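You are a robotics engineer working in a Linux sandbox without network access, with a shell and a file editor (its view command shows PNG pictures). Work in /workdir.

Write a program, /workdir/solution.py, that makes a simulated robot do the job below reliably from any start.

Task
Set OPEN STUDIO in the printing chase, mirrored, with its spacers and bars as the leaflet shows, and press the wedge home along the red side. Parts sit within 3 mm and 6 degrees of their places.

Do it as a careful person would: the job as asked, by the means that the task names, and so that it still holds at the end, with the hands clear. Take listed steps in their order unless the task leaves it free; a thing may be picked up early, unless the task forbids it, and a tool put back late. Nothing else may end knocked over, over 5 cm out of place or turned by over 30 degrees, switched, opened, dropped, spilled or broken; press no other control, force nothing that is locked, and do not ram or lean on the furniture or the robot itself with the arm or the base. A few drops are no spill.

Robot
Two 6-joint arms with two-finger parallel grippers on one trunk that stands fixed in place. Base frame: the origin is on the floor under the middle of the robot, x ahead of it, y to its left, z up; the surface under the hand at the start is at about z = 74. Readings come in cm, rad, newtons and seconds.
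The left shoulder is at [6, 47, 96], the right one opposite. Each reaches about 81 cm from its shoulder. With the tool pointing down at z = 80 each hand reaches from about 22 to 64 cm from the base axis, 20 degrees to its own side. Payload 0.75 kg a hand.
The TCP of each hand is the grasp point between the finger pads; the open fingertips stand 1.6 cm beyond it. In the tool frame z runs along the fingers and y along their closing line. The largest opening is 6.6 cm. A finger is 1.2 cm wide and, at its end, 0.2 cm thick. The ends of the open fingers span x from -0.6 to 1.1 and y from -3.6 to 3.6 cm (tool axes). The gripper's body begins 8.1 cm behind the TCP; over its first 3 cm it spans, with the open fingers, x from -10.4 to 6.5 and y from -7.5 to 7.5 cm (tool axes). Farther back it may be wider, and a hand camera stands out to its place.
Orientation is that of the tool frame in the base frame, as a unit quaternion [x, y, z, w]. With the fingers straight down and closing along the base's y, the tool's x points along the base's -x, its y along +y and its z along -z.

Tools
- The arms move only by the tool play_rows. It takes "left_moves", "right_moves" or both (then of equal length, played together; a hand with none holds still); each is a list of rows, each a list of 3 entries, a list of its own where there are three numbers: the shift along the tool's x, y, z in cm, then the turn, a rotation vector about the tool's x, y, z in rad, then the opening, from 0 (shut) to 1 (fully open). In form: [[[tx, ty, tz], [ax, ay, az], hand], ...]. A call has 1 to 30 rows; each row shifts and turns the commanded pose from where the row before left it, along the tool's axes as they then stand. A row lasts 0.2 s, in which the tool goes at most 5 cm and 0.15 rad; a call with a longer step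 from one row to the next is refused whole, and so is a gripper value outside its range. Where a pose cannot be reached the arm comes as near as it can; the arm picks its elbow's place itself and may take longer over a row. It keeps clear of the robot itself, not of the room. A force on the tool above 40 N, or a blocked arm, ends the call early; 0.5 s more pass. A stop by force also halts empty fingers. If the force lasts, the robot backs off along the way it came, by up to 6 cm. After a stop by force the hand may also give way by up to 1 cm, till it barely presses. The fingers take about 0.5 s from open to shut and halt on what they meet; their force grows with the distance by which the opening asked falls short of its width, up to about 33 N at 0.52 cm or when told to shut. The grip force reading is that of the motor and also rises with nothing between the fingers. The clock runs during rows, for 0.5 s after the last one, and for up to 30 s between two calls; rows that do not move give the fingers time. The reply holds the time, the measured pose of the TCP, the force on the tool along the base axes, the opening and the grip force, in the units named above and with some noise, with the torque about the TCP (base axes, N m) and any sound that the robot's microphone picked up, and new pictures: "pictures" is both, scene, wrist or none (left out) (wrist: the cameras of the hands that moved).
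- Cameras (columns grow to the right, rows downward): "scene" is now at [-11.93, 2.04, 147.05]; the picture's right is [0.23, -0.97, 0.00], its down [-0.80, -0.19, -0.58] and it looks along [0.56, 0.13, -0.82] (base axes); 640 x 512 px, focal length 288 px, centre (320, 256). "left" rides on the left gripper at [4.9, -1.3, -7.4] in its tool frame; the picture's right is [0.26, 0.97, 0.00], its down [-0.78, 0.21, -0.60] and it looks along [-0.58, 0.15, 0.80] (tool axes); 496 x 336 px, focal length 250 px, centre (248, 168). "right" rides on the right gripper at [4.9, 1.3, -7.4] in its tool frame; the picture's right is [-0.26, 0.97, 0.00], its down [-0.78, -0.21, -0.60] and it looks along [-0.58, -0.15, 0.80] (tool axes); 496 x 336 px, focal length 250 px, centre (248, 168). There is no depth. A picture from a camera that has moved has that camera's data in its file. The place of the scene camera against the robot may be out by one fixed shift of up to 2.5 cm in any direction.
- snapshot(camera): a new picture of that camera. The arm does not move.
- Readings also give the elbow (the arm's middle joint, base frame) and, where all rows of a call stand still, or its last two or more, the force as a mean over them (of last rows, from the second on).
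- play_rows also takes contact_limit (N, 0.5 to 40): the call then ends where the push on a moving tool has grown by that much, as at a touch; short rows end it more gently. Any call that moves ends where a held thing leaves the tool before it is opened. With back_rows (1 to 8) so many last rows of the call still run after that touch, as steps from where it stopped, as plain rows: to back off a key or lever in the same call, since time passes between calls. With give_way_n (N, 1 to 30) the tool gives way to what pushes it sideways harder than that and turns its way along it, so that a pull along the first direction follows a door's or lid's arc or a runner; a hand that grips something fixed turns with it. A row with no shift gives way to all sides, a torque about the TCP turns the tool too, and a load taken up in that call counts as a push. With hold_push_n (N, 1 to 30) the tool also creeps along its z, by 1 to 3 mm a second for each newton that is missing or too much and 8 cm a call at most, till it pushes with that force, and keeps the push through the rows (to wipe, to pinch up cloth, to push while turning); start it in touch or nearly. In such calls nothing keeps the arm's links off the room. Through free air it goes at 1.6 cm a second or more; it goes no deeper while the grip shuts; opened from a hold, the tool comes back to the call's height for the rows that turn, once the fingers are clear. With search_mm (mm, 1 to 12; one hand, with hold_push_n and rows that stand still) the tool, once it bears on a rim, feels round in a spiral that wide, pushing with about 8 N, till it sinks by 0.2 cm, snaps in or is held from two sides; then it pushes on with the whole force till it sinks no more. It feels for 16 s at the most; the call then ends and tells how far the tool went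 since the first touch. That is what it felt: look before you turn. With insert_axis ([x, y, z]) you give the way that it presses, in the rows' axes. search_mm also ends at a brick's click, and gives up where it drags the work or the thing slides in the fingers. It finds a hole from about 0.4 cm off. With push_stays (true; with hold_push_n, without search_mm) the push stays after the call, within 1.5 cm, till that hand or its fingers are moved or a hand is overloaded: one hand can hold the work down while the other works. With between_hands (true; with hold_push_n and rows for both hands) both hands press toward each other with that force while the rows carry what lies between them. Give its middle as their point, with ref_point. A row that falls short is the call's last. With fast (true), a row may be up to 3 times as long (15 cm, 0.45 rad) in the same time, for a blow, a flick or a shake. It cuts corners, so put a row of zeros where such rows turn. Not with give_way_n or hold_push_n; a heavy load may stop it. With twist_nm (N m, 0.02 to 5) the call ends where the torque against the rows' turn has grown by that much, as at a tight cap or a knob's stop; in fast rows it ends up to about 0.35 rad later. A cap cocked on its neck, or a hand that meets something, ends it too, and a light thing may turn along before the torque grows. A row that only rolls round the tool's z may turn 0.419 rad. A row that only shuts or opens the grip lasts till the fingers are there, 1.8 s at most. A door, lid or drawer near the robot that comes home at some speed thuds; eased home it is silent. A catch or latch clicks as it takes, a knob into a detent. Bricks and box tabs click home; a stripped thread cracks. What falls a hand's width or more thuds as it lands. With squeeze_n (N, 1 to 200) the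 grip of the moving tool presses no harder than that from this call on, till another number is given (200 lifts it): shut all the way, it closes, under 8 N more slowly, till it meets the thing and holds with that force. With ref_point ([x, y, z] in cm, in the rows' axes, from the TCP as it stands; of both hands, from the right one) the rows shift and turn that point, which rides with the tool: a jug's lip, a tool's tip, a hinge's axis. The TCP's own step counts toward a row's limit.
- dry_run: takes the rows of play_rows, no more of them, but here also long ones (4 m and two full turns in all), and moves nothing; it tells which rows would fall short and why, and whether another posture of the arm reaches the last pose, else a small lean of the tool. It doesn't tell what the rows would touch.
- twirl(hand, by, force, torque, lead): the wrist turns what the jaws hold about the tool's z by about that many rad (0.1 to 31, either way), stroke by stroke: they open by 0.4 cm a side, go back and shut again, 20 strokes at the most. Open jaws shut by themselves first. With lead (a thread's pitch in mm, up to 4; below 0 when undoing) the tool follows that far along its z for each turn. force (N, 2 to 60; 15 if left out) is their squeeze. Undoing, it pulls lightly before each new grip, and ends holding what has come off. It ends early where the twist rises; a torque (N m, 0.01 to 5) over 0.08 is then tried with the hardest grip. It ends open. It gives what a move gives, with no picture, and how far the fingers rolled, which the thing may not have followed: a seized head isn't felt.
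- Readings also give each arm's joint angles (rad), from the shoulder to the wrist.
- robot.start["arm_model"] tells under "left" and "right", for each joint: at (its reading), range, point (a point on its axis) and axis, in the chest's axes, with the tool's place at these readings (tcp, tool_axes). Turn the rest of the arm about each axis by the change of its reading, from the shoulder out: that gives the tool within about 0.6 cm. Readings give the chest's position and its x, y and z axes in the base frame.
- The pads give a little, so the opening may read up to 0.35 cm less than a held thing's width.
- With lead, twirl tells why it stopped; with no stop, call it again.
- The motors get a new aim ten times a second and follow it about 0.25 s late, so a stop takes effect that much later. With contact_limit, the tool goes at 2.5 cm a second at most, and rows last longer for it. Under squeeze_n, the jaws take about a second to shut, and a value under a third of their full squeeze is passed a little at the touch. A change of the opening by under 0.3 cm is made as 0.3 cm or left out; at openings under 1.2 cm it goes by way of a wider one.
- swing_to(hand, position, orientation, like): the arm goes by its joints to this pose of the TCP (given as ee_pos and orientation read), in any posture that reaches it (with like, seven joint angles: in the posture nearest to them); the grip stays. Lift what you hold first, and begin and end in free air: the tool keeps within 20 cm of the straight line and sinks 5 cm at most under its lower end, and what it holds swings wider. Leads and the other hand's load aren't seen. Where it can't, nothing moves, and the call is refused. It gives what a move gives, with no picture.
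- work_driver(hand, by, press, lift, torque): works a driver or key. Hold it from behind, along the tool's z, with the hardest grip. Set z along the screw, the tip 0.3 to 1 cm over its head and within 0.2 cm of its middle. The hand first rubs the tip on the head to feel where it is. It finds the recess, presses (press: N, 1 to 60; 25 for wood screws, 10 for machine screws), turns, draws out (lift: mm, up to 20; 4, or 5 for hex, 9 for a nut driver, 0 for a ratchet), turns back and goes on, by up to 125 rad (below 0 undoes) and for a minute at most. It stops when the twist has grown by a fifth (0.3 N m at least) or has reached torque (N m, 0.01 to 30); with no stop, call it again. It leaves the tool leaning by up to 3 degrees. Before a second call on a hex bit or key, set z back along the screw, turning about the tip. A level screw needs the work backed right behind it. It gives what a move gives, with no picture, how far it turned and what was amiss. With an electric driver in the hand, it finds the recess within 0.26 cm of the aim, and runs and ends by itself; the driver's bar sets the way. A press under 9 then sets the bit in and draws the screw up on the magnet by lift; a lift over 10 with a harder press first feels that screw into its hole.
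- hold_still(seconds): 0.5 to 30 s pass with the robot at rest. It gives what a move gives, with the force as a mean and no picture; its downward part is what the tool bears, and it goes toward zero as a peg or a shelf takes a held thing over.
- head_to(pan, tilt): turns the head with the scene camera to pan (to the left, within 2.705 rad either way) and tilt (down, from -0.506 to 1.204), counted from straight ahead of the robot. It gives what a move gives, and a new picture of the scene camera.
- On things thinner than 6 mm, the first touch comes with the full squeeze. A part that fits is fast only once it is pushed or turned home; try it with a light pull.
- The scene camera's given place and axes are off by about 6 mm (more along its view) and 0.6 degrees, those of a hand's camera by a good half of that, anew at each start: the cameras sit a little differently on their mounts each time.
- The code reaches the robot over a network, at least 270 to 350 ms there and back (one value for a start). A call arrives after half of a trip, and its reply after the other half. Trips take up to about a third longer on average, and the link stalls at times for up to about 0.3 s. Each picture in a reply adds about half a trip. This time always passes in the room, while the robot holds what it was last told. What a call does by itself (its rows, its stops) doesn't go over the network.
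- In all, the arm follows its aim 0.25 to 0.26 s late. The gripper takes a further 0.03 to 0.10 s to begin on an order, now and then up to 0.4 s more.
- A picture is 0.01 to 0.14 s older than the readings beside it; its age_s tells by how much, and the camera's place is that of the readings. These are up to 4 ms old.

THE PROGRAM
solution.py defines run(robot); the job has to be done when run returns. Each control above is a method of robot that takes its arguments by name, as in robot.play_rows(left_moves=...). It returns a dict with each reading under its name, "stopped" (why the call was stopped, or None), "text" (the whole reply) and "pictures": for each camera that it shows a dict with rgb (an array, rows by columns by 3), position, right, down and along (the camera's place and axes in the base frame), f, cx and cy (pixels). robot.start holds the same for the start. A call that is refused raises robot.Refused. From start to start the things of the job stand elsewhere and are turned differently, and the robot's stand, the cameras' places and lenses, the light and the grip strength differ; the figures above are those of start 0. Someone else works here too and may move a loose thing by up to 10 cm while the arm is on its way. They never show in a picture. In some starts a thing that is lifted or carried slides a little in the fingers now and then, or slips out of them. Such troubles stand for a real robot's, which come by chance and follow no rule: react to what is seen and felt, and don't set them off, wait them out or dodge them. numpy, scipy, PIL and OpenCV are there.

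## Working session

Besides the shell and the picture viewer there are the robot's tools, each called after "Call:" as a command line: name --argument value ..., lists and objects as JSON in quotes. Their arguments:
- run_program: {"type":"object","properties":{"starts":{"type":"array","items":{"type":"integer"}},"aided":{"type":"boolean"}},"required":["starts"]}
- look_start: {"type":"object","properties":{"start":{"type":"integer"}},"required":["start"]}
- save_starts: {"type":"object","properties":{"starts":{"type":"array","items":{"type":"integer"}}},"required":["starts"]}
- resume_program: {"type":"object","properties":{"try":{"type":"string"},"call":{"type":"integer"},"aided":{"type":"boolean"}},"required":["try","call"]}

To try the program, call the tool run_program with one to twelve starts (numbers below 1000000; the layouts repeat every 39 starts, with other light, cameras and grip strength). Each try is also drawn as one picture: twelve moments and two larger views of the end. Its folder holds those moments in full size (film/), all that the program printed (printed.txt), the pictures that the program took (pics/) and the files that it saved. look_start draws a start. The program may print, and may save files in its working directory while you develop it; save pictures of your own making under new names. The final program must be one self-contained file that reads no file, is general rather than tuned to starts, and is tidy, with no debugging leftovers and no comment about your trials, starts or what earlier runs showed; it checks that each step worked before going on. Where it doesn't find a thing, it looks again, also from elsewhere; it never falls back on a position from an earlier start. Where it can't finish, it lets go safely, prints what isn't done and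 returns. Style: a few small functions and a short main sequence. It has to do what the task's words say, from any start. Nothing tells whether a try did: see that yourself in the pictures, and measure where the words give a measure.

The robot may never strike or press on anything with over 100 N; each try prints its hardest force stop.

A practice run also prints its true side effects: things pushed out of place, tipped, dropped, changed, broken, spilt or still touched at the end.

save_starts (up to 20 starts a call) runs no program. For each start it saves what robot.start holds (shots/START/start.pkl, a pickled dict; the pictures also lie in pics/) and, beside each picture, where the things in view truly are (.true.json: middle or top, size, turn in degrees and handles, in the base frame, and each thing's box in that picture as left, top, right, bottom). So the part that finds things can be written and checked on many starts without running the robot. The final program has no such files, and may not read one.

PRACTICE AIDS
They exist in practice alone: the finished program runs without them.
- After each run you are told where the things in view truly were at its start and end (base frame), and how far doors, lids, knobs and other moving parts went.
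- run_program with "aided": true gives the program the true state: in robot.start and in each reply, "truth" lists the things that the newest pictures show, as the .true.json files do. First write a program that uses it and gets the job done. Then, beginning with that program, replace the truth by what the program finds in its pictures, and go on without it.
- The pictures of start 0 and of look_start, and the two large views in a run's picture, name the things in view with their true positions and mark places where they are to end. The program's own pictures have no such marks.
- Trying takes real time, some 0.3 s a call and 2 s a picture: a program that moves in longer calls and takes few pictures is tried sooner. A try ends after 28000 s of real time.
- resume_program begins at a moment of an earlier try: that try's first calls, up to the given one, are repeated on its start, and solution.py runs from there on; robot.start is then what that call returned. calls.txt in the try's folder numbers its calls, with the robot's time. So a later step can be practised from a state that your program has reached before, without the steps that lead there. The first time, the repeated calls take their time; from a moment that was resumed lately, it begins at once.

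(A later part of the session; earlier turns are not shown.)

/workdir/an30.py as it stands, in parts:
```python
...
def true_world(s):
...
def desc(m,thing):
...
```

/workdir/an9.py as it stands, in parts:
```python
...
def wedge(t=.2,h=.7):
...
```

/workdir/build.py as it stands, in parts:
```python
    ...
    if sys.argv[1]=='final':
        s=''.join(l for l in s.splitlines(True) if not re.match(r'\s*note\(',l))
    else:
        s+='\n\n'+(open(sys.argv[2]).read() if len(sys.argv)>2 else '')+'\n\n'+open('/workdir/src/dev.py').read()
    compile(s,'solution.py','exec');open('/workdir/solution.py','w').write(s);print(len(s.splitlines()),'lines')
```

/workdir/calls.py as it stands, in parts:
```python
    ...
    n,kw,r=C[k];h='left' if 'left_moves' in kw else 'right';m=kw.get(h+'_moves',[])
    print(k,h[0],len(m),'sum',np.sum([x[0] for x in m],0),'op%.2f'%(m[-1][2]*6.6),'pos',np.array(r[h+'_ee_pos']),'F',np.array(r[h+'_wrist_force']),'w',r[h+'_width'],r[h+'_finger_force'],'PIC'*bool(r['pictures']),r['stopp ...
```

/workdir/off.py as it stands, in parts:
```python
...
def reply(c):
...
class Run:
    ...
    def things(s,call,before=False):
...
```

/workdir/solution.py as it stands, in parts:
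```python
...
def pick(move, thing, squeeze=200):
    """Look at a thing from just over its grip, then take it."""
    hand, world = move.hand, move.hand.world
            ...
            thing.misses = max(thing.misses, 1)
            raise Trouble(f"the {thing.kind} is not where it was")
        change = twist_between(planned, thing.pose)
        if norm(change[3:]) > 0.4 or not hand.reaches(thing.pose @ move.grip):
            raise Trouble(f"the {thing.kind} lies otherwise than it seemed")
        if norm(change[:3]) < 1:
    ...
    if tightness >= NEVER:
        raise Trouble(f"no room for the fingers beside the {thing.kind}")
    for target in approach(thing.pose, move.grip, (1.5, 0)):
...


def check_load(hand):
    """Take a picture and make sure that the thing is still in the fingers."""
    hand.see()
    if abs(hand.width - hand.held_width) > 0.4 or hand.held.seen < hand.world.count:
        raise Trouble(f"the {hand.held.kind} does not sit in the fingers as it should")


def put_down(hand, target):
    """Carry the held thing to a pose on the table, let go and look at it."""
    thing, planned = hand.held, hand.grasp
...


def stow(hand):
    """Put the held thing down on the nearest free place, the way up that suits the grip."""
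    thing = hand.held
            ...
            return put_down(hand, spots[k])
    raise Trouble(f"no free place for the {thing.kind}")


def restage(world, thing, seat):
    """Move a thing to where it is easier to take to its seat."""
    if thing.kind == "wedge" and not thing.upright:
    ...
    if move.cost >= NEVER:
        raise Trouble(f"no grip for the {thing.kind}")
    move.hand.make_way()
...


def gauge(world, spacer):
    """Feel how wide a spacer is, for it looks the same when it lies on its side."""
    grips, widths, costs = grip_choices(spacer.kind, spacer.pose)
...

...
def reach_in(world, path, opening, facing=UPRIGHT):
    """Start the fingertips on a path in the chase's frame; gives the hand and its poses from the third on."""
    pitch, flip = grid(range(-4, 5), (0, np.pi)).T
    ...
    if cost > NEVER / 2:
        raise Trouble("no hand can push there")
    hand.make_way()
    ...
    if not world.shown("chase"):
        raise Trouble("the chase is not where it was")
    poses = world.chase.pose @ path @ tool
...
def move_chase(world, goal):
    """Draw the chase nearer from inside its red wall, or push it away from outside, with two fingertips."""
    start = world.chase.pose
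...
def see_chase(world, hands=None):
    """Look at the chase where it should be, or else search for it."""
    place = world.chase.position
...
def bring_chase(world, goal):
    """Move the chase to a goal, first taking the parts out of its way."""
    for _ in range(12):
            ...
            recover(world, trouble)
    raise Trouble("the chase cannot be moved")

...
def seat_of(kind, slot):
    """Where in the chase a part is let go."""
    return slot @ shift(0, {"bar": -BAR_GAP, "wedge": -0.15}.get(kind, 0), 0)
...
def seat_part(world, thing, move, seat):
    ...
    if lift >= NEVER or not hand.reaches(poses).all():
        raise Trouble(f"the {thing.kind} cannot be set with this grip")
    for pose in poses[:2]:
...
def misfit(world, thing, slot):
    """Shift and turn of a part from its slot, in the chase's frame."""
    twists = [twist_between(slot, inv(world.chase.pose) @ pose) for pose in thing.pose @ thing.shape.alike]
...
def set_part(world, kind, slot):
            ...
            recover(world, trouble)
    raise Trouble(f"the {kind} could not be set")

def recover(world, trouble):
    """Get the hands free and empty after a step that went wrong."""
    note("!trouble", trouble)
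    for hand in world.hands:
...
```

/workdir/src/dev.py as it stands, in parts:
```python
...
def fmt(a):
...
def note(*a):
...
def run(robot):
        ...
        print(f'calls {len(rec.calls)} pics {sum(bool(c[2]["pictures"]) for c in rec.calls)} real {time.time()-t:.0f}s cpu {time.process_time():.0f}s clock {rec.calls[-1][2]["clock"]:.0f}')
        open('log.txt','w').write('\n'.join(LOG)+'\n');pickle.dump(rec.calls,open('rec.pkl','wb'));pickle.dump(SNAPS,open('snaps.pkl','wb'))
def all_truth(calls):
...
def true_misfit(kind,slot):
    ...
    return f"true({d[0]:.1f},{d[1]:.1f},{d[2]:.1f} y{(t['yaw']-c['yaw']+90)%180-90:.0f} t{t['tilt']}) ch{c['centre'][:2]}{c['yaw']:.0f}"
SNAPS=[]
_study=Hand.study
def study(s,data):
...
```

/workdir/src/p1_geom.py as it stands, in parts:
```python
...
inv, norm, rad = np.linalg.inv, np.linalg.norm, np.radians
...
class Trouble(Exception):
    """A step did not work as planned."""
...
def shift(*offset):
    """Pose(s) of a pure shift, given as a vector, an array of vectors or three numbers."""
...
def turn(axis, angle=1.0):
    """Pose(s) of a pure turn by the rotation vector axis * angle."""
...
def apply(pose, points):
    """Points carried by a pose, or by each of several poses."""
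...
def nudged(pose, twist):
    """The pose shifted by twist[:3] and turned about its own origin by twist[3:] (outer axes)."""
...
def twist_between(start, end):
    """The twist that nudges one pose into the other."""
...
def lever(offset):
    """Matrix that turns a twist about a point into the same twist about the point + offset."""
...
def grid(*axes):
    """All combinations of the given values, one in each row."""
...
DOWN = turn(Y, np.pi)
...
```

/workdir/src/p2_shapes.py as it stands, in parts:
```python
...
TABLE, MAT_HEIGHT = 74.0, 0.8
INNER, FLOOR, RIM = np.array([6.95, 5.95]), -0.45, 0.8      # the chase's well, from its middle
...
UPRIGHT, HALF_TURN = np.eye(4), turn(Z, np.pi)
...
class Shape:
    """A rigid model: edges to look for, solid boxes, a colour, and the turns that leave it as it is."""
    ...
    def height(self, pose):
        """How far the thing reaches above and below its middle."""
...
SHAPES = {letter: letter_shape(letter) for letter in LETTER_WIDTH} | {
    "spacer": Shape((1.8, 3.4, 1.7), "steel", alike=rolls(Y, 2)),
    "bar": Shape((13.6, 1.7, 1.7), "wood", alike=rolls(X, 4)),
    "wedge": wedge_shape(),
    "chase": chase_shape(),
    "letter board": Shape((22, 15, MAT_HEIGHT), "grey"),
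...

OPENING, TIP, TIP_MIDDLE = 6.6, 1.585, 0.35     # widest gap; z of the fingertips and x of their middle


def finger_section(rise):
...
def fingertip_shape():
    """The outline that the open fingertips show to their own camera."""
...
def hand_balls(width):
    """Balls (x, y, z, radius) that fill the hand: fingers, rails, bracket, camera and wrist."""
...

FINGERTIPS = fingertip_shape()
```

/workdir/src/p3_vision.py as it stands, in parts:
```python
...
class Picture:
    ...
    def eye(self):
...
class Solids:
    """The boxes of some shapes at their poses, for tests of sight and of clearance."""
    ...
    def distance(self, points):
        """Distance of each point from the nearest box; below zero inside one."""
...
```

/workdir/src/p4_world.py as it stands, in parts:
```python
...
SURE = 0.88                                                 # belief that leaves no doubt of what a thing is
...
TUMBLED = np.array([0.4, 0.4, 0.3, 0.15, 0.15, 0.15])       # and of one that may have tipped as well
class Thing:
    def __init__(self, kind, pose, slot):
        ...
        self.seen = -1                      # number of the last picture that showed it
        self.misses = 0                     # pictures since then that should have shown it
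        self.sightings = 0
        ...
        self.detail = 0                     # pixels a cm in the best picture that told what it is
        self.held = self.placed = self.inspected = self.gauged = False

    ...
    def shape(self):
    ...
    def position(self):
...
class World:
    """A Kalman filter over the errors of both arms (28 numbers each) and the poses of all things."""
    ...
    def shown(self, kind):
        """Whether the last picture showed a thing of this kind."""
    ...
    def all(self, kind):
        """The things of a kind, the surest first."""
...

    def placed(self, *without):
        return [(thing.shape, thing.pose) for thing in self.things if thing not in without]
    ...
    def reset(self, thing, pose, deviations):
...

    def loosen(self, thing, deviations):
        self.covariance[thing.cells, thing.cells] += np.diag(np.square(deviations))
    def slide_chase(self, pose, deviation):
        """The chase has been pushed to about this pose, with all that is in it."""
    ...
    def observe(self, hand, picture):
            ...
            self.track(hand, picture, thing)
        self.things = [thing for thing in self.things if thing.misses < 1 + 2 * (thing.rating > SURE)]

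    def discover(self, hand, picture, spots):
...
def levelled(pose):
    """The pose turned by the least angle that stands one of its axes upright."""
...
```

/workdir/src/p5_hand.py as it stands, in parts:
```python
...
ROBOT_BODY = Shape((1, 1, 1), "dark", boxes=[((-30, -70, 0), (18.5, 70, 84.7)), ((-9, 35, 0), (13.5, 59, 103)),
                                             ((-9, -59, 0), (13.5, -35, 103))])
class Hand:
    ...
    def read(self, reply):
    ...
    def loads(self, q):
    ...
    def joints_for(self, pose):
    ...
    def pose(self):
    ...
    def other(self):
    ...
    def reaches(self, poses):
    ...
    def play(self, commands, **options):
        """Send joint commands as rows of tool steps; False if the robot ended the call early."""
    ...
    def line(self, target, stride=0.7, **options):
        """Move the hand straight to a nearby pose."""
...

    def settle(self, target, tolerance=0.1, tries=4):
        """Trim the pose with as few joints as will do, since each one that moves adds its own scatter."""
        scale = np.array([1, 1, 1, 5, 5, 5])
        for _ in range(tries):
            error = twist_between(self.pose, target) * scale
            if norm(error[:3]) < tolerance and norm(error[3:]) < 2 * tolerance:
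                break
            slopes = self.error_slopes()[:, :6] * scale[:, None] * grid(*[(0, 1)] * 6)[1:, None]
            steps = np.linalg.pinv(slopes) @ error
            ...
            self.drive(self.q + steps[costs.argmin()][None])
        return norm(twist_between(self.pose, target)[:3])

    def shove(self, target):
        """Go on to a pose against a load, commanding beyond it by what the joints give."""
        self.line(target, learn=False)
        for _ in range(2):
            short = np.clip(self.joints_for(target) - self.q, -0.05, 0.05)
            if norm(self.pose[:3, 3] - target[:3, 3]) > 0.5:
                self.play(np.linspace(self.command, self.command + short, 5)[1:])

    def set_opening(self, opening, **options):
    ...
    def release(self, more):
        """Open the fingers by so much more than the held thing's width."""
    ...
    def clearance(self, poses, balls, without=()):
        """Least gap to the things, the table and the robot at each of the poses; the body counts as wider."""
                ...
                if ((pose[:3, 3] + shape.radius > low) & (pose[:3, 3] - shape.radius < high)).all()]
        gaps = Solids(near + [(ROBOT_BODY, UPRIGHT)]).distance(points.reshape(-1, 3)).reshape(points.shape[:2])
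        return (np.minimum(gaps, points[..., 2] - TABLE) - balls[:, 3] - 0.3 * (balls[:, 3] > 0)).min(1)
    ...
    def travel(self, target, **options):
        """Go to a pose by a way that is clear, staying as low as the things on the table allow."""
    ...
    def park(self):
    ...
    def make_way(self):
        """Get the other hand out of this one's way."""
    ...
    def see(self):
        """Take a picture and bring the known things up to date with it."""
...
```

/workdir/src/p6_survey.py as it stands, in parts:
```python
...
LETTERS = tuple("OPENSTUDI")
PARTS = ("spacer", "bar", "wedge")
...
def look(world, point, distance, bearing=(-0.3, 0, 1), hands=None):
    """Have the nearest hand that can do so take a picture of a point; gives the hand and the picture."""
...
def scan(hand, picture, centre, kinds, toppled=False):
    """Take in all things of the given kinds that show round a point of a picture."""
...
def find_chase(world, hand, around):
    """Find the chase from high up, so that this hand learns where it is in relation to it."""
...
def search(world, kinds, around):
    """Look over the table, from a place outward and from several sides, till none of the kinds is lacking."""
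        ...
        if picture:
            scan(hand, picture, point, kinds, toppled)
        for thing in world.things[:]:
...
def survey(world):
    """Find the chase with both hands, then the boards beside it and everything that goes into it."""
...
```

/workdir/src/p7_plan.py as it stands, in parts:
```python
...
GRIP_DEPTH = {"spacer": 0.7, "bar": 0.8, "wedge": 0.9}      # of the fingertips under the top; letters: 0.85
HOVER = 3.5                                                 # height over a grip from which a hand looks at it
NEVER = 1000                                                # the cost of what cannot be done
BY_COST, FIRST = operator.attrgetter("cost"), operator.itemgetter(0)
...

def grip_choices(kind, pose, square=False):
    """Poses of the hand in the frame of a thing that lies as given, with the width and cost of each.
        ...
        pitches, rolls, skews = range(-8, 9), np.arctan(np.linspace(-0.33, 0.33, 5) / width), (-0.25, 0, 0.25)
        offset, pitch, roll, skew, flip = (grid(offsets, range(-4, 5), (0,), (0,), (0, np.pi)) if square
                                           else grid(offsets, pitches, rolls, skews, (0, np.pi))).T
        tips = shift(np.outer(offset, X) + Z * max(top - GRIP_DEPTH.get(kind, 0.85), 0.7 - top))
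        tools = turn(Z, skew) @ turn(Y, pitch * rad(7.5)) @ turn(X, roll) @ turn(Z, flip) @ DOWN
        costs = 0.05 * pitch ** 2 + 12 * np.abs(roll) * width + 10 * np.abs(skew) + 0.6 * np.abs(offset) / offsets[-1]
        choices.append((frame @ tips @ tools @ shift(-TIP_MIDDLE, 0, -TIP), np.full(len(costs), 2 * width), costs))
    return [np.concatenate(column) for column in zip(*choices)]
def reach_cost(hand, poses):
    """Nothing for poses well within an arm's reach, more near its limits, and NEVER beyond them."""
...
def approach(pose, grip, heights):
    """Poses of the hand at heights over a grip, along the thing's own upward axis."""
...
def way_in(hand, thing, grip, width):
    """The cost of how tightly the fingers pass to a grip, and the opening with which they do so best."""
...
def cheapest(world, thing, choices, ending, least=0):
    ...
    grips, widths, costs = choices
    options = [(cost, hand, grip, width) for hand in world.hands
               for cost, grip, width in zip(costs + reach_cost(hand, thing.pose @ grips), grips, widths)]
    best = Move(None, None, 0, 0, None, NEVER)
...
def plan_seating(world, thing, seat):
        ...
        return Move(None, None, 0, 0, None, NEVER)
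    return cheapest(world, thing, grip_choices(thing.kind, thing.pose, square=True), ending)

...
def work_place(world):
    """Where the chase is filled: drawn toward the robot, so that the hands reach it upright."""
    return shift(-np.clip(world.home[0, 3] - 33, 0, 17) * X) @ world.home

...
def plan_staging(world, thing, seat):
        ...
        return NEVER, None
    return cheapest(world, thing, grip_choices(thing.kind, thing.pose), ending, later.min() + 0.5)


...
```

```bash
cd /workdir && cat an30.py && python3 - <<'E'
import re
def sub(f,a,b,n=1):
    s=open(f).read(); assert s.count(a)>=1,(f,a); open(f,'w').write(s.replace(a,b) if n==0 else s.replace(a,b,n))
# other hand as an obstacle
sub('src/p2_shapes.py','FINGERTIPS = fingertip_shape()','''FINGERTIPS = fingertip_shape()
HAND = Shape((1, 1, 1), "dark", boxes=[(ball[:3] - ball[3] - 0.8, ball[:3] + ball[3] + 0.8) for ball in hand_balls(3)])''')
sub('src/p5_hand.py','''        gaps = Solids(near + [(ROBOT_BODY''','''        if self.other.held and self.other.held not in without:
            near.append((HAND, self.other.pose))
        gaps = Solids(near + [(ROBOT_BODY''')
sub('src/p5_hand.py','''        """Trim the pose with as few joints as will do, since each one that moves adds its own scatter."""
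        scale = np.array([1, 1, 1, 5, 5, 5])
        for _ in range(tries):''','''        """Go to a pose, then trim it with as few joints as will do, since each one that moves adds scatter."""
        scale = np.array([1, 1, 1, 5, 5, 5])
        self.line(target)
        for _ in range(4):''')
sub('src/p5_hand.py','def settle(self, target, tolerance=0.1, tries=4):','def settle(self, target, tolerance=0.1):')
sub('src/p5_hand.py','''            if norm(error[:3]) < tolerance and norm(error[3:]) < 2 * tolerance:
                break
''','''            if norm(error[:3]) > 0.8 or (norm(error[:3]) < tolerance and norm(error[3:]) < 2 * tolerance):
                break
''')
sub('src/p5_hand.py','''        return norm(twist_between(self.pose, target)[:3])

    def shove(self, target):
        """Go on to a pose against a load, commanding beyond it by what the joints give."""
        self.line(target, learn=False)
        for _ in range(2):
            short = np.clip(self.joints_for(target) - self.q, -0.05, 0.05)
            if norm(self.pose[:3, 3] - target[:3, 3]) > 0.5:
                self.play(np.linspace(self.command, self.command + short, 5)[1:])
''','''        note("settled", norm(self.pose[:3, 3] - target[:3, 3]))
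        if norm(self.pose[:3, 3] - target[:3, 3]) > 0.35:
            raise Trouble(f"the {self.name} hand has met something")

    def shove(self, target):
        """Go on to a pose against a load, commanding beyond it by what the joints give."""
        self.line(target, learn=False)
        for _ in range(2):
            short = np.clip(self.joints_for(target) - self.q, -0.05, 0.05)
            if (norm(self.pose[:3, 3] - target[:3, 3]) < 0.5
                    or not self.play(np.linspace(self.command, self.command + short, 5)[1:])):
                break
''')
E
grep -n "settle" src/*.py
```

```text
"""offline planner test on truth layouts"""
from off import *
import multiprocessing,re
def true_world(s):
    T={}
    for c in ['scene','left','right']:
        for t in json.load(open(f'shots/{s}/pics/000_{c}.true.json'))['things']: T[(t['name'],tuple(t['centre']))]=t
    class R: start=pickle.load(open(f'shots/{s}/start.pkl','rb'))
    w=World(R);ch=[t for t in T.values() if kind_of(t)=='chase'][0];cx,cy,_=ch['centre']
    cx0=min((42.2,47.2,52.2,57.2),key=lambda v:abs(v-cx));cy0=min((-6,-1,4,9,14),key=lambda v:abs(v-cy))
    F=turn(Z,-np.pi/2)
    for k,p in (('leaflet',(cx0+15,cy0,88.8)),('letter board',(cx0,cy0+22.2,74.4)),('bar board',(cx0,cy0-19.7,74.4)),('A',(cx0+3.7,cy0+26.8,75.95)),('R',(cx0-3.7,cy0+24,75.95))): w.add(k,shift(*p)@F,SLID)
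    for t in T.values():
        k=kind_of(t)
        if k not in SHAPES or k in ('leaflet','A','R')+BOARDS: continue
        P=shift(*t['centre'])@turn(Z,rad(t['yaw']));h=t['foot_top_z'][1]-t['foot_top_z'][0]
        if t['tilt']>60: P=P@turn(X if k in('wedge','bar') else Y,rad(t['tilt']))
        elif t['tilt']>3:
            b=min([w.all(n)[0] for n in BOARDS],key=lambda b:norm(b.position-P[:3,3]));l=apply(inv(b.pose),P[:3,3]);d=np.abs(l[:2])-b.shape.half[:2];o=b.pose[:3,d.argmax()]*np.sign(l[d.argmax()])
            if k in('wedge','bar'): o=P[:3,0]*np.sign(P[:3,0]@o)
            P=nudged(P,np.r_[0,0,0,np.cross(Z,o)*rad(t['tilt'])])
        w.add(k,P,SLID).rating=1
    for k in 'AR':
        a=w.all(k)[0]
        if min(norm(t.position[:2]-a.position[:2]) for t in w.things if t is not a and t.shape.radius<4)<2.9: w.things.remove(a)
    w.home=w.chase.pose;return w
def desc(m,thing):
    P=thing.pose@m.grip;Q=m.target@m.grip
    return f"{m.hand.name[0]}{np.degrees(np.arccos(min(1,-P[2,2]))):.0f}/{np.degrees(np.arccos(min(1,-Q[2,2]))):.0f}c{m.cost:.1f}"
def one(s):
    t0=time.time();w=true_world(s);out=[];work=work_place(w);n=0
    for th in w.things:
        if th.kind not in FLAT_KINDS and Solids([(SHAPES['chase'],work)]).distance(apply(th.pose,th.shape.corners)).min()<1.5:
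            m=plan_staging(w,th,work@[p for k,p in layout() if k==th.kind][0]);out.append(f'clear {th.kind}:'+(desc(m,th) if m.hand else 'FAIL'))
            if m.hand: th.pose=levelled(m.target)
    w.chase.pose=work
    for kind,slot in layout():
        c=[t for t in w.all(kind) if not t.placed]
        if not c: out.append(kind+':none');continue
        th=min(c,key=lambda t:plan_seating(w,t,work@slot@shift(0,-.95*(kind=='bar'),0)).cost);seat=work@slot@shift(0,-.95*(kind=='bar'),0);txt=kind+':'
        if kind=='wedge' and not th.upright: th.pose=shift(35,-20,75.35)@turn(Z,-np.pi/2);txt+='H '
        for k in range(4):
            m=plan_seating(w,th,seat)
            if m.hand and (m.cost<6 or k): txt+=desc(m,th);break
            m=plan_staging(w,th,seat)
            if not m.hand: txt+='FAIL';break
            txt+=desc(m,th)+'>';w.reset(th,levelled(m.target),SLID);th.pose[2,3]=TABLE+th.shape.height(th.pose);n+=1
        else: txt+='LOOP'
        th.pose=work@slot;th.placed=True;out.append(txt)
    if len(sys.argv)<3: out=[o for o in out if o.count('>')>1 or 'FAIL' in o or 'LOOP' in o or 'none' in o or re.search(r'c([6-9]|\d\d+)\.',o)]
    print(s,np.round(w.home[:2,3]),n,' '.join(out),f'{time.time()-t0:.0f}s',flush=True)
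if __name__=='__main__':
    multiprocessing.Pool(2).map(one,eval(sys.argv[1]),1)
src/p5_hand.py:113:    def settle(self, target, tolerance=0.1):
src/p5_hand.py:125:        note("settled", norm(self.pose[:3, 3] - target[:3, 3]))
src/p8_work.py:30:        hand.settle(target, 0.12)
src/p8_work.py:133:    hand.settle(poses[1])
src/p8_work.py:226:        note("settled", hand.settle(pose))
```

```bash
cd /workdir && python3 - <<'E'
def sub(f,a,b):
    s=open(f).read(); assert s.count(a)==1,(f,a,s.count(a)); open(f,'w').write(s.replace(a,b))
f='src/p7_plan.py'
sub(f,'''def grip_choices(kind, pose, square=False):''','''def grip_choices(kind, pose, square=False, shallow=False):''')
sub(f,'''        offset, pitch, roll, skew, flip = (grid(offsets, range(-4, 5), (0,), (0,), (0, np.pi)) if square
                                           else grid(offsets, pitches, rolls, skews, (0, np.pi))).T
        tips = shift(np.outer(offset, X) + Z * max(top - GRIP_DEPTH.get(kind, 0.85), 0.7 - top))
''','''        leans = (range(-4, 5), (0,), (0,)) if square else (pitches, rolls, skews)
        offset, pitch, roll, skew, flip, rise = grid(offsets, *leans, (0, np.pi), (0, 0.3, 0.45)[:1 + 2 * shallow]).T
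        tips = shift(np.outer(offset, X) + np.outer(max(top - GRIP_DEPTH.get(kind, 0.85), 0.7 - top) + rise, Z))
''')
sub(f,'''        choices.append((frame @ tips @ tools @ shift(-TIP_MIDDLE, 0, -TIP), np.full(len(costs), 2 * width), costs))''',
'''        choices.append((frame @ tips @ tools @ FROM_TIPS, np.full(len(costs), 2 * width), costs + 4 * rise))''')
sub('src/p2_shapes.py','''OPENING, TIP, TIP_MIDDLE = 6.6, 1.585, 0.35     # widest gap; z of the fingertips and x of their middle
''','''OPENING, TIP, TIP_MIDDLE = 6.6, 1.585, 0.35     # widest gap; z of the fingertips and x of their middle
FROM_TIPS = shift(-TIP_MIDDLE, 0, -TIP)         # the hand's pose as seen from between its fingertips
''')
sub(f,'''    options = [(cost, hand, grip, width) for hand in world.hands
''','''    options = [(cost, hand, grip, width) for hand in world.hands if not hand.held
''')
sub(f,'''    return cheapest(world, thing, grip_choices(thing.kind, thing.pose, square=True), ending)''',
'''    return cheapest(world, thing, grip_choices(thing.kind, thing.pose, True, world.in_chase(thing)), ending)''')
sub(f,'''    return cheapest(world, thing, grip_choices(thing.kind, thing.pose), ending, later.min() + 0.5)
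''','''    choices = grip_choices(thing.kind, thing.pose, shallow=world.in_chase(thing))
    return cheapest(world, thing, choices, ending, later.min() + 0.5)


def plan_handover(world, wedge, seat):
    """The best move that holds a lying wedge out by one end, half raised, for the other hand to take by its top."""
    level = shift(-wedge.position) @ levelled(wedge.pose)
    raised = max(level @ turn(X, rad([-55, 55])), key=lambda pose: pose[2, 2])
    targets = shift(2.5 * Z) @ free_spots(world, wedge, raised)
    takes, _, leans = grip_choices("wedge", UPRIGHT, square=True)
    later = {}
    for hand in world.hands:
        seating = np.min([reach_cost(hand, target @ takes) for target in seats_for("wedge", seat)], 0)
        later[hand.other] = (leans + 2 * seating + reach_cost(hand, targets[:, None] @ takes)
                             + NEVER * (targets[:, 1, 2:3] * hand.side > -0.35))

    def ending(hand, grip, width):
        apart = (takes[:, 0, 3] - grip[0, 3]) * np.sign(grip[0, 3]) < -5.5
        apart &= (takes[:, 0, 2] - grip[0, 2]) * np.sign(grip[0, 3]) > -0.15
        costs = (later[hand][:, apart].min(1, initial=NEVER) + reach_cost(hand, targets @ grip)
                 + 0.03 * norm(targets[:, :3, 3] - wedge.position, axis=1))
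        for k in np.argsort(costs)[:min(8, (costs < NEVER).sum())]:
            take = takes[apart][later[hand][k, apart].argmin()]
            if hand.clearance(targets[k] @ np.array([grip, take]), hand_balls(OPENING), [wedge]).min() > 1:
                return costs[k], targets[k]
        return NEVER, None
    grips, widths, costs = grip_choices("wedge", wedge.pose)
    return cheapest(world, wedge, (grips, widths, costs + NEVER * (np.abs(grips[:, 0, 3]) < 3)), ending, 1.5)
''')
sub(f,'''np.clip(world.home[0, 3] - 33, 0, 17)''','''np.clip(world.home[0, 3] - 35, 0, 17)''')
sub('src/p4_world.py','''    def placed(self, *without):''','''    def in_chase(self, thing):
        return (np.abs(apply(inv(self.chase.pose), thing.position)[:2]) < INNER + 1.5).all()

    def placed(self, *without):''')
sub('src/p4_world.py','self.held = self.placed = self.inspected = self.gauged = False','self.held = self.placed = self.inspected = self.gauged = self.staged = False')
sub('src/p4_world.py','''        self.things = [thing for thing in self.things if thing.misses < 1 + 2 * (thing.rating > SURE)]''',
'''        self.things = [thing for thing in self.things
                       if thing.misses < 1 + 2 * (thing.rating > SURE) or thing.placed or thing is self.chase]''')
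sub('src/p6_survey.py','scan(hand, picture, point, kinds, toppled)','scan(hand, picture, point, kinds, toppled or len(kinds) == 1)')
E
cat > src/p8_work.py <<'E'


# ---------------------------------------------------------------- picking up and putting down

PRESS = 0.25                # how far a part is sent beyond what it is to touch
BAR_GAP = 0.95              # room for a finger between a bar that is let go and its row


def pick(move, thing, squeeze=200):
    """Look at a thing from just over its grip, then take it."""
    hand, world = move.hand, move.hand.world
    hand.opening = OPENING
    for _ in range(2):
        planned = thing.pose
        hand.travel(approach(thing.pose, move.grip, [HOVER])[0])
        hand.see()
        if thing.seen < world.count or thing not in world.things:
            thing.misses = max(thing.misses, 1)
            raise Trouble(f"the {thing.kind} is not where it was")
        change = twist_between(planned, thing.pose)
        if norm(change[3:]) > 0.4 or not hand.reaches(thing.pose @ move.grip):
            raise Trouble(f"the {thing.kind} lies otherwise than it seemed")
        if norm(change[:3]) < 1:
            break
    tightness, hand.opening = way_in(hand, thing, move.grip, move.width)
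    if tightness >= NEVER:
        raise Trouble(f"no room for the fingers beside the {thing.kind}")
    hover, *way = approach(thing.pose, move.grip, (HOVER, 1.5, 0))
    try:
        for pose in way:
            hand.settle(pose, 0.12)
        hand.take(thing, move.width, squeeze)
    except Trouble:
        hand.line(hover)
        raise


def check_load(hand):
    """Take a picture and make sure that the thing is still in the fingers."""
    hand.see()
    if abs(hand.width - hand.held_width) > 0.4 or hand.held.seen < hand.world.count:
        raise Trouble(f"the {hand.held.kind} does not sit in the fingers as it should")


def withdraw(hand):
    """Rise from what the fingers have let go or pushed, and look at it."""
    hand.rise(HOVER)
    hand.opening = OPENING
    hand.rise(2.5)
    hand.see()


def put_down(hand, target):
    """Carry the held thing to a pose on the table, let go and look at it."""
    thing, planned = hand.held, hand.grasp
    hand.travel(shift(HOVER * Z) @ target @ inv(planned))
    hand.see()
    pose = target @ inv(hand.grasp)
    if not (hand.reaches(pose) and hand.clearance(pose[None], hand_balls(OPENING))[0] > 0):
        pose = target @ inv(planned)
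        pose[2, 3] += TABLE + 0.1 + thing.shape.height(pose @ hand.grasp) - (pose @ hand.grasp)[2, 3]
    hand.line(shift(0.6 * Z) @ pose)
    hand.line(pose, learn=False)
    hand.release(1.0)
    withdraw(hand)


def stow(hand):
    """Put the held thing down on the nearest free place, the way up that suits the grip."""
    thing = hand.held
    level = levelled(DOWN @ hand.grasp)
    spots = free_spots(hand.world, thing, shift(-level[:3, 3]) @ level)
    spots[:, 2, 3] += 0.1
    poses = spots @ inv(hand.grasp)
    costs = reach_cost(hand, poses) + 0.05 * norm(spots[:, :3, 3] - thing.position, axis=1)
    for k in np.argsort(costs)[:(costs < NEVER).sum()]:
        if hand.clearance(poses[k][None], hand_balls(round(hand.held_width + 1.2, 1)))[0] > 0.1:
            return put_down(hand, spots[k])
    raise Trouble(f"no free place for the {thing.kind}")


def restage(world, thing):
    """Move a thing to where it is easier to take to its seat."""
    move = plan_staging(world, thing, work_place(world) @ dict(layout())[thing.kind])
    note("!stage", thing, thing.pose, move.hand, move.cost, move.target)
    if move.cost >= NEVER:
        raise Trouble(f"no grip for the {thing.kind}")
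    move.hand.make_way()
    pick(move, thing)
    move.hand.rise(HOVER)
    put_down(move.hand, move.target)
    thing.staged = True


def gauge(world, spacer):
    """Feel how wide a spacer is, for it looks the same when it lies on its side."""
    grips, widths, costs = grip_choices(spacer.kind, spacer.pose)
    move = cheapest(world, spacer, (grips, widths, costs + NEVER * (widths > 2)), lambda *_: (0, None))
    if move.cost > 4:
        return restage(world, spacer)
    move.hand.make_way()
    pick(move, spacer, squeeze=10)
    note("!gauge", spacer, move.hand.width, move.width)
    if (move.hand.width > 1.71) != (move.width > 1.75):
        spacer.pose = spacer.pose @ turn(Y, np.pi / 2)
    move.hand.release(1)
    move.hand.rise(HOVER)
    spacer.gauged = True


def hand_over(world, wedge, seat):
    """Pass a lying wedge to the other hand, which takes it by its top; gives that hand's move to the seat."""
    move = plan_handover(world, wedge, seat)
    note("!handover", wedge.pose, move.hand, move.cost, move.grip, move.target)
    if move.cost >= NEVER:
        restage(world, wedge)
        raise Trouble("the wedge lay too awkwardly to be passed on")
    giver = move.hand
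    giver.make_way()
    pick(move, wedge)
    giver.rise(HOVER)
    giver.travel(move.target @ inv(giver.grasp))
    check_load(giver)
    wedge.held = False
    world.reset(wedge, wedge.pose, TUMBLED * (1.5, 1.5, 2, 0.5, 0.5, 0.5))
    move = plan_seating(world, wedge, seat)
    note("!taking", wedge.pose, move.hand, move.cost, move.grip)
    if move.cost >= NEVER:
        raise Trouble("the other hand cannot take the wedge")
    move.hand.out = True
    pick(move, wedge)
    giver.release(1.5)
    giver.rise(4, -giver.pose[:3, 2])
    giver.park()
    return move


def recover(world, trouble):
    """Get the hands free and empty after a step that went wrong."""
    note("!trouble", trouble)
    for hand in world.hands:
        if hand.held and hand.width < hand.held_width - 0.4:
            thing = hand.held
            hand.release(1)
            thing.misses, thing.gauged = 1, False
        if hand.out and hand.pose[2, 3] < TABLE + 6:
            hand.rise(HOVER)
    for hand in world.hands:
        if hand.held:
            hand.make_way()
            stow(hand)


# ---------------------------------------------------------------- pushing with the fingertips

def reach_in(world, path, opening, facing=UPRIGHT):
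    """Start the fingertips on a path in the chase's frame; gives the hand and its poses from the third on."""
    pitch, flip = grid(range(-4, 5), (0, np.pi)).T
    tools = facing @ turn(Y, pitch * rad(7.5)) @ turn(Z, flip) @ DOWN @ FROM_TIPS
    chase, ways = world.chase, []
    inside = [thing for thing in world.things if thing.placed] + [chase]
    for hand, (tool, lean) in itertools.product(world.hands, zip(tools, pitch)):
        poses = chase.pose @ path @ tool
        cost = reach_cost(hand, poses).max() + 0.05 * lean ** 2 - 0.5 * hand.out
        ways.append((cost + NEVER * (hand.clearance(poses, hand_balls(opening), inside).min() < 0.1), hand, tool))
    cost, hand, tool = min(ways, key=FIRST)
    if cost > NEVER / 2:
        raise Trouble("no hand can push there")
    hand.make_way()
    hand.opening = OPENING
    hand.travel(chase.pose @ path[0] @ tool)
    hand.see()
    if not world.shown("chase"):
        raise Trouble("the chase is not where it was")
    poses = world.chase.pose @ path @ tool
    hand.set_opening(opening)
    hand.settle(poses[1])
    return hand, poses[2:]


def move_chase(world, goal):
    """Draw the chase nearer from inside its red wall, or push it away from outside, with two fingertips."""
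    start = world.chase.pose
    motion, away = inv(start) @ goal, goal[0, 3] > start[0, 3]
    contact = shift(0, -INNER[1] - 1.9, 0.6 - RIM) if away else shift(0, 0.7 - INNER[1], FLOOR + 0.55)
    before = contact @ shift(0, -0.9 if away else 0.9, 0)
    path = [shift(5 * Z) @ before, shift(1.6 * Z) @ before, before, motion @ contact]
    hand, (down, end) = reach_in(world, np.array(path), OPENING, turn(Z, np.pi / 2))
    hand.line(down)
    hand.shove(end)
    world.slide_chase(shift((hand.pose[:3, 3] - end[:3, 3]) * (1, 1, 0)) @ goal, 0.7)
    hand.rise(0.9, goal[:3, 1] * (-1 if away else 1))
    hand.rise(5)


def see_chase(world):
    """Look at the chase where it should be, or else search for it."""
    place = world.chase.position
    hand, picture = look(world, place, 22)
    if not (picture and world.shown("chase")):
        find_chase(world, hand or world.hands[0], place)


def bring_chase(world, goal):
    """Move the chase to a goal, first taking the parts out of its way."""
    for _ in range(12):
        try:
            see_chase(world)
            off = twist_between(world.chase.pose, goal)
            note("!chase", world.chase.pose, goal)
            if norm(off[:2]) < 2.2 and abs(off[5]) < 0.2:
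                return
            lane = Solids([(SHAPES["chase"], nudged(world.chase.pose, off * share)) for share in (0.5, 1)])
            blocking = [thing for thing in world.things if thing.kind in LETTERS + PARTS and not thing.placed
                        and lane.distance(apply(thing.pose, thing.shape.corners)).min() < 1.5]
            if blocking:
                restage(world, blocking[0])
            else:
                move_chase(world, goal)
        except Trouble as trouble:
            recover(world, trouble)
    raise Trouble("the chase cannot be moved")


def misfit(world, thing, slot):
    """Shift and turn of a part from its slot, in the chase's frame."""
    twists = [twist_between(slot, inv(world.chase.pose) @ pose) for pose in thing.pose @ thing.shape.alike]
    return min(twists, key=lambda twist: norm(twist[3:]))


def push_bar(world, bar, slot):
    """Push a bar up against its row with the back of one finger, nearer to the end that lags."""
    off = misfit(world, bar, slot)
    x, home = -np.clip(100 * off[5], -3, 3), slot[1, 3] - bar.shape.half[1]
    start = max(home + off[1] + x * off[5] - 0.7, 0.27 - INNER[1])
    stations = (start, 5), (start, 2.2), (start, 0.7), (home + 0.1, 0.7), (home - 1, 0.8)
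    hand, poses = reach_in(world, shift([(x, y - 2, FLOOR + z) for y, z in stations]), 4.0)
    for pose in poses:
        hand.line(pose, stride=0.4, learn=False)
    world.slide_chase(world.chase.pose, 0.2)
    world.lodge(bar, slot @ shift(0, -0.1, 0))
    withdraw(hand)
    note("!pushed", bar, misfit(world, bar, slot), bar.seen == world.count, true_misfit(bar.kind, slot))


def press_wedge(world, wedge, slot):
    """Press on the middle of the wedge with the shut fingertips."""
    top = wedge.shape.half[2] + max(misfit(world, wedge, slot)[2], 0)
    hand, (touch,) = reach_in(world, slot @ shift([(0, -0.1, top + z) for z in (4, 1, 0)]), 0)
    hand.line(touch, learn=False)
    for force in (10, 20, 30):
        hand.play(np.array([hand.command] * 8), hold_push_n=force)
        note("!press", force, inv(world.chase.pose) @ hand.pose @ inv(FROM_TIPS), true_misfit("wedge", slot), hand.reply["text"])
    withdraw(hand)
    note("!pressed", misfit(world, wedge, slot), wedge.seen == world.count, true_misfit("wedge", slot))


# ---------------------------------------------------------------- setting the parts

def seat_of(kind, slot):
    """Where in the chase a part is let go."""
    return slot @ shift(0, {"bar": -BAR_GAP, "wedge": -0.15}.get(kind, 0), 0)


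def way_to_seat(world, hand, seat, lift):
    """Poses in the chase's frame that bring the held part down beside its seat, then up against its neighbours."""
    half, (x, y, _) = hand.held.shape.half, seat[:3, 3]
    if half[0] > 4:         # a long part goes in one end first
        end = shift(half[0] * hand.side, 0, -half[2])
        tilted, side = seat @ end @ turn(Y, 0.09 * hand.side) @ inv(end), hand.side * X
        return [shift(-0.3 * side + 2.7 * Z) @ tilted, shift(-0.3 * side + 0.5 * Z) @ tilted,
                shift((0.15 + PRESS) * side + 0.5 * Z) @ tilted, shift(0.2 * side + lift * Z) @ seat]
    outlines = [apply(inv(world.chase.pose) @ other.pose, other.shape.corners) for other in world.things if other.placed]
    edge = min([corners[:, 0].min() for corners in outlines if abs(corners[:, 1].mean() - y) < 1.2], default=INNER[0])
    left = np.clip(edge - half[0] - x, -1.5, 0) - 0.42
    steps = [(left, -0.45, 2.7), (left, -0.45, lift + 0.1), (PRESS, PRESS, lift)]
    if x - half[0] < 1 - INNER[0]:      # the last of a row meets its neighbour while still over the rim
        steps[1:2] = (left, -0.45, 1.65), (PRESS, -0.45, 1.55), (PRESS, -0.45, lift)
    return list(shift(steps) @ seat)


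def line_up(world, move, seat, turned):
    """Hover over a seat and see how the held part sits in the fingers; gives the hand's poses from there on."""
    hand, thing = move.hand, move.hand.held
    for attempt in range(3):
        hover = world.chase.pose @ way_to_seat(world, hand, seat, 0)[0] @ turned @ inv(hand.grasp)
        if attempt and norm(twist_between(hand.pose, hover) * (1, 1, 1, 8, 8, 8)) < 0.8:
            break
        hand.travel(hover)
        check_load(hand)
        if not world.shown("chase"):
            raise Trouble("the chase is not where it was")
    to_hand = turned @ inv(hand.grasp)
    lift = lift_needed(hand, thing, world.chase.pose @ seat @ to_hand, move.width)
    poses = world.chase.pose @ np.array(way_to_seat(world, hand, seat, min(lift, 1))) @ to_hand
    if lift >= NEVER or not hand.reaches(poses).all():
        raise Trouble(f"the {thing.kind} cannot be set with this grip")
    return poses


def seat_part(world, move, seat):
    """Take the held part to its seat, pack it against its neighbours and let go."""
    hand, thing = move.hand, move.hand.held
    poses = line_up(world, move, seat, inv(world.chase.pose @ seat) @ move.target)
    for pose in poses[:2]:
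        hand.settle(pose)
    for pose in poses[2:]:
        hand.line(pose, stride=0.4, learn=False)
        note("pushed", inv(world.chase.pose) @ thing.pose, hand.reply[hand.name + "_wrist_force"])
    hand.release(0.5)
    world.slide_chase(world.chase.pose, 0.1)
    world.lodge(thing, seat @ shift(-0.1, -0.05, 0.05))
    withdraw(hand)
    if thing.seen < world.count:
        world.reset(thing, thing.pose, TUMBLED * 1.5)
        look(world, thing.position, 11 + thing.shape.radius)
        thing.misses = int(thing.seen < world.count)


def advance(world, kind, slot):
    """Take one step toward having a part of this kind in its slot; gives the part once it has been put there."""
    seat = seat_of(kind, slot)
    loose = [thing for thing in world.all(kind) if not thing.placed]
    if not any(thing.sure for thing in loose):
        return search(world, [kind], loose[0].position if loose else world.home[:3, 3])
    strays = [thing for thing in world.things if thing.kind in LETTERS + PARTS and thing.sure
              and not thing.placed and world.in_chase(thing)]
    if strays and (len(strays) > 1 or strays[0].kind != kind):
        return restage(world, min(strays, key=lambda thing: -thing.position[1] - 9 * thing.position[2]))
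    moves = [(plan_seating(world, thing, world.chase.pose @ seat), thing) for thing in strays or loose if thing.sure]
    move, thing = min(moves, key=lambda pair: pair[0].cost)
    if kind == "spacer" and not thing.gauged:
        return gauge(world, thing)
    if kind == "wedge" and not thing.upright:
        move = hand_over(world, thing, world.chase.pose @ seat)
    elif move.cost > (NEVER - 1 if thing.staged else 6):
        return restage(world, thing)
    else:
        move.hand.make_way()
        pick(move, thing)
        move.hand.rise(HOVER)
    seat_part(world, move, seat)
    note("!set", thing, move.hand, move.cost, misfit(world, thing, slot), thing.seen == world.count, true_misfit(kind, slot))
    return thing


def sits(world, thing, slot):
    """Whether a part is on the chase's floor and near enough to its slot to be pushed home."""
    limits = {"bar": (0.45, 1.6, 0.35, 0.3, 0.06, 0.12), "wedge": (0.45, 0.5, 1.0, 0.3, 0.1, 0.05)}
    return (np.abs(misfit(world, thing, slot)) < limits.get(thing.kind, (1.2, 0.7, 0.45, 0.3, 0.3, 0.3))).all()


def fill_chase(world):
    """Set the parts in their order; one that does not sit is set anew."""
    for kind, slot in layout():
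        checkpoint(world)
        part = None
        for _ in range(14):
            try:
                part = part or advance(world, kind, slot)
                if part and (part.misses or not sits(world, part, slot)):
                    part.placed, part = False, None
                    raise Trouble(f"the {kind} does not sit in its place")
                if part and kind == "bar" and misfit(world, part, slot)[1] < -0.3:
                    push_bar(world, part, slot)
                elif part and kind == "wedge":
                    checkpoint(world)
                    return press_wedge(world, part, slot)
                elif part:
                    break
            except Trouble as trouble:
                recover(world, trouble)
        else:
            raise Trouble(f"the {kind} could not be set")


def run(robot):
    world = World(robot)
    for hand in world.hands:
        hand.study(robot.start["pictures"][hand.name])
    survey(world)
    bring_chase(world, work_place(world))
    fill_chase(world)
    bring_chase(world, world.home)
    for hand in world.hands:
        hand.park()
E
python3 - <<'E'
def sub(f,a,b):
    s=open(f).read(); assert s.count(a)==1,(f,a,s.count(a)); open(f,'w').write(s.replace(a,b))
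sub('/workdir/src/p4_world.py','''    def loosen(self, thing, deviations):''','''    def lodge(self, thing, seat):
        """A part has been put at about this pose in the chase, and shares the chase's uncertainty from now on."""
        chase, tie = self.chase, np.eye(len(self.covariance))
        poses = chase.pose @ seat @ thing.shape.alike
        thing.pose = min(poses, key=lambda pose: norm(twist_between(thing.pose, pose)[3:]))
        thing.flat, thing.placed, thing.misses = True, True, 0
        tie[thing.cells] = lever(thing.position - chase.position) @ tie[chase.cells]
        self.covariance = tie @ self.covariance @ tie.T
        self.loosen(thing, (0.2, 0.2, 0.04, 0.004, 0.004, 0.1 / thing.shape.radius))

    def loosen(self, thing, deviations):''')
sub('/workdir/src/dev.py','''SNAPS=[]''','''SNAPS=[];CHECKS={}
def checkpoint(world):
    r=world.hands[0].robot;rep=[h.reply for h in world.hands]
    for h in world.hands: h.robot=h.reply=None
    CHECKS[DEV['call']]=pickle.dumps(([dict(t.__dict__) for t in world.things],{k:v for k,v in world.__dict__.items() if k not in('things','hands')},[{k:v for k,v in h.__dict__.items() if k not in('world','held')} for h in world.hands]))
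    for h,x in zip(world.hands,rep): h.robot,h.reply=r,x
def restore(robot,blob):
    T,W,H=pickle.loads(blob);w=World(robot);w.__dict__.update(W)
    for d in T: t=Thing(d['kind'],d['pose'],d['slot']);t.__dict__.update(d);w.things.append(t)
    for h,d in zip(w.hands,H): h.__dict__.update(d);h.robot=robot;h.read(robot.start)
    return w''')
sub('/workdir/src/dev.py',"pickle.dump(SNAPS,open('snaps.pkl','wb'))","pickle.dump(SNAPS,open('snaps.pkl','wb'));pickle.dump(CHECKS,open('checks.pkl','wb'))")
sub('/workdir/build.py',r"r'\s*note\('",r"r'\s*(note|checkpoint)\('")
sub('/workdir/an30.py',"if kind=='wedge' and not th.upright: th.pose=shift(35,-20,75.35)@turn(Z,-np.pi/2);txt+='H '","""if kind=='wedge' and not th.upright:
            t1=time.time();m=plan_handover(w,th,seat)
            if not m.hand: out.append('HFAIL');continue
            txt+='H '+desc(m,th)+fmt(m.target)+f'x{m.grip[0,3]:.1f} ';g=m.hand;g.q=g.joints_for(m.target@m.grip);g.held=th;g.grasp=inv(m.grip);th.pose=m.target;th.held=False
            m=plan_seating(w,th,seat);txt+=(desc(m,th)+f'x{m.grip[0,3]:.1f}' if m.hand else 'FAIL')+f' {time.time()-t1:.0f}s >>';out.append(txt);continue""")
E
python3 build.py dev && export OMP_NUM_THREADS=1 && time python3 an30.py "[1,4,9,16,20,23,31,32,33,35,37,38]"
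```

```text
2041 lines
4 [52.  4.] 1 wedge:H r0/55c2.1(33.70,-15.40,78.01 y-137.0 t35.0)x-4.8 l35/0c1.0x-0.3 1s >> 19s
1 [52. 14.] 3 wedge:H r0/55c1.3(33.70,-12.50,78.01 y-134.0 t35.0)x4.2 l35/0c0.4x-0.3 0s >> 21s
16 [57.  8.] 3 bar:r25/25c7.8>r15/15c3.1 HFAIL 20s
9 [57.  4.] 3 spacer:r30/50c8.2>l23/23c2.7 bar:r19/19c6.3>r8/8c2.6 wedge:H r0/55c2.1(38.70,-15.50,78.01 y-138.0 t35.0)x4.2 l35/0c1.6x-0.3 1s >> 25s
20 [57.  9.] 3 bar:r25/25c7.8>r15/15c3.5 wedge:H r15/56c2.6(38.70,-10.50,78.01 y129.0 t35.0)x-5.2 l38/15c1.9x4.6 1s >> 19s
23 [42. 14.] 4 spacer:r8/8c0.5>l8/8c0.1>l8/8c0.1>l8/8c0.1>LOOP wedge:H r23/58c6.5(25.00,-5.50,78.01 y-130.0 t35.0)x4.2 l45/30c4.2x-5.6 3s >> 23s
31 [57.  9.] 3 bar:r46/46c13.4>l8/8c2.9 wedge:H r20/55c2.4(38.90,-10.50,78.01 y-134.0 t35.0)x4.2 l35/0c0.4x-0.3 0s >> 16s
32 [52.  4.] 1 wedge:H r0/55c2.0(33.70,-15.50,78.01 y-133.0 t35.0)x-4.8 l35/0c1.1x-0.3 1s >> 23s
33 [42. -2.] 2 wedge:H r38/55c7.3(25.00,-14.00,78.01 y130.0 t35.0)x-5.7 l38/15c1.1x2.3 6s >> 23s
35 [53.  5.] 1 O:l32/32c6.7>l8/8c1.6 HFAIL 19s
37 [42.  9.] 1 wedge:H r8/55c1.8(25.00,-3.50,78.01 y178.0 t35.0)x-5.1 l36/8c0.9x-0.6 1s >> 18s
38 [47.  4.] 1 wedge:H r12/55c2.4(28.70,-19.00,78.01 y-135.0 t35.0)x4.8 l36/8c1.4x-2.8 1s >> 22s
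real	2m10.645s
user	3m24.310s
sys	0m40.932s
```

```bash
cd /workdir && export OMP_NUM_THREADS=1 && cat > an33.py <<'E'
from an30 import *
for s in (16,35):
    w=true_world(s);w.chase.pose=work_place(w);th=w.all('wedge')[0];print(s,fmt(th.pose),[fmt(t)+fmt(t.pose) for t in w.things if t.kind in('bar','bar board')])
    for t in w.things:
        if t.kind in LETTERS+('bar','spacer'): t.pose=w.chase.pose@dict(layout())[t.kind];t.placed=True
    g,wd,c=grip_choices('wedge',th.pose)
    for h in w.hands:
        r=reach_cost(h,th.pose@g);print(h.name,[(o,float(np.round((c+r)[np.abs(g[:,0,3]-o)<1.2].min(),1))) for o in(-4.5,-2.25,0,2.25,4.5)])
    m=plan_staging(w,th,w.chase.pose@layout()[-1][1]);print(desc(m,th),fmt(m.target))
w=true_world(23);w.chase.pose=work_place(w);print([fmt(t)+fmt(t.pose) for t in w.things])
E
python3 an33.py; python3 an30.py "[23]" v
```

```text
16 (44.50,-19.70,74.70 y-113.0 t90.0) ['bar board#2(57.20,-10.70,74.40 y-90.0 t0.0)', 'bar#12(63.40,-10.70,75.60 y-90.0 t0.0)', 'bar#19(63.20,-21.70,74.80 y-6.0 t0.0)']
left [(-4.5, 1000.6), (-2.25, 1000.3), (0, 1000.0), (2.25, 1000.3), (4.5, 1000.6)]
right [(-4.5, 0.6), (-2.25, 0.3), (0, 0.0), (2.25, 0.3), (4.5, 0.6)]
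r0/0c44.3 (38.80,-11.80,74.80 y-113.0 t90.0)
35 (39.80,-22.10,74.70 y65.0 t90.0) ['bar board#2(52.20,-15.70,74.40 y-90.0 t0.0)', 'bar#12(58.40,-15.70,75.60 y-90.0 t0.0)', 'bar#19(53.90,-12.50,75.60 y-84.0 t0.0)']
left [(-4.5, 1000.6), (-2.25, 1000.3), (0, 1000.0), (2.25, 1000.3), (4.5, 1000.6)]
right [(-4.5, 0.6), (-2.25, 0.3), (0, 0.0), (2.25, 0.3), (4.5, 0.6)]
r0/0c44.3 (34.10,-14.60,74.80 y110.0 t90.0)
['leaflet#0(57.20,14.00,88.80 y-90.0 t0.0)', 'letter board#1(42.20,36.20,74.40 y-90.0 t0.0)', 'bar board#2(42.20,-5.70,74.40 y-90.0 t0.0)', 'A#3(45.90,40.80,75.95 y-90.0 t0.0)', 'R#4(38.50,38.00,75.95 y-90.0 t0.0)', 'chase#5(35.00,14.00,74.80 y-90.0 t0.0)', 'spacer#6(36.20,-1.70,75.60 y0.0 t0.0)', 'O#7(45.90,37.00,76.00 y-90.0 t0.0)', 'P#8(26.80,15.80,75.20 y139.0 t0.0)', 'E#9(45.90,30.50,76.00 y-90.0 t0.0)', 'N#10(39.00,48.10,75.70 y-21.0 t18.0)', 'spacer#11(38.90,-11.00,75.60 y-115.0 t0.0)', 'bar#12(48.40,-5.70,75.60 y-90.0 t0.0)', 'S#13(22.70,39.80,75.20 y-51.0 t0.0)', 'T#14(45.90,26.80,76.00 y-90.0 t0.0)', 'U#15(38.50,34.20,76.00 y-90.0 t0.0)', 'D#16(44.40,54.30,75.20 y165.0 t0.0)', 'I#17(52.40,43.40,75.20 y-6.0 t0.0)', 'O#18(38.50,30.50,76.00 y-90.0 t0.0)', 'bar#19(44.30,-5.70,75.60 y-90.0 t0.0)', 'wedge#20(32.40,-7.10,74.70 y95.0 t90.0)']
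23 [42. 14.] 4 clear P:l0/0c0.4 spacer:l8/8c1.9 O:l0/0c0.3 P:l8/8c0.4 E:l0/0c3.7 N:l18/0c0.3 spacer:r8/8c0.5>l8/8c0.1>l8/8c0.1>l8/8c0.1>LOOP bar:l15/15c3.4 S:l30/30c3.9 T:l0/0c4.6 U:l0/0c1.2 D:l0/0c1.2 I:l15/15c2.2 O:l0/0c1.2 bar:r23/23c4.2 wedge:H r23/58c6.5(25.00,-5.50,78.01 y-130.0 t35.0)x4.2 l45/30c4.2x-5.6 3s >> 21s
```

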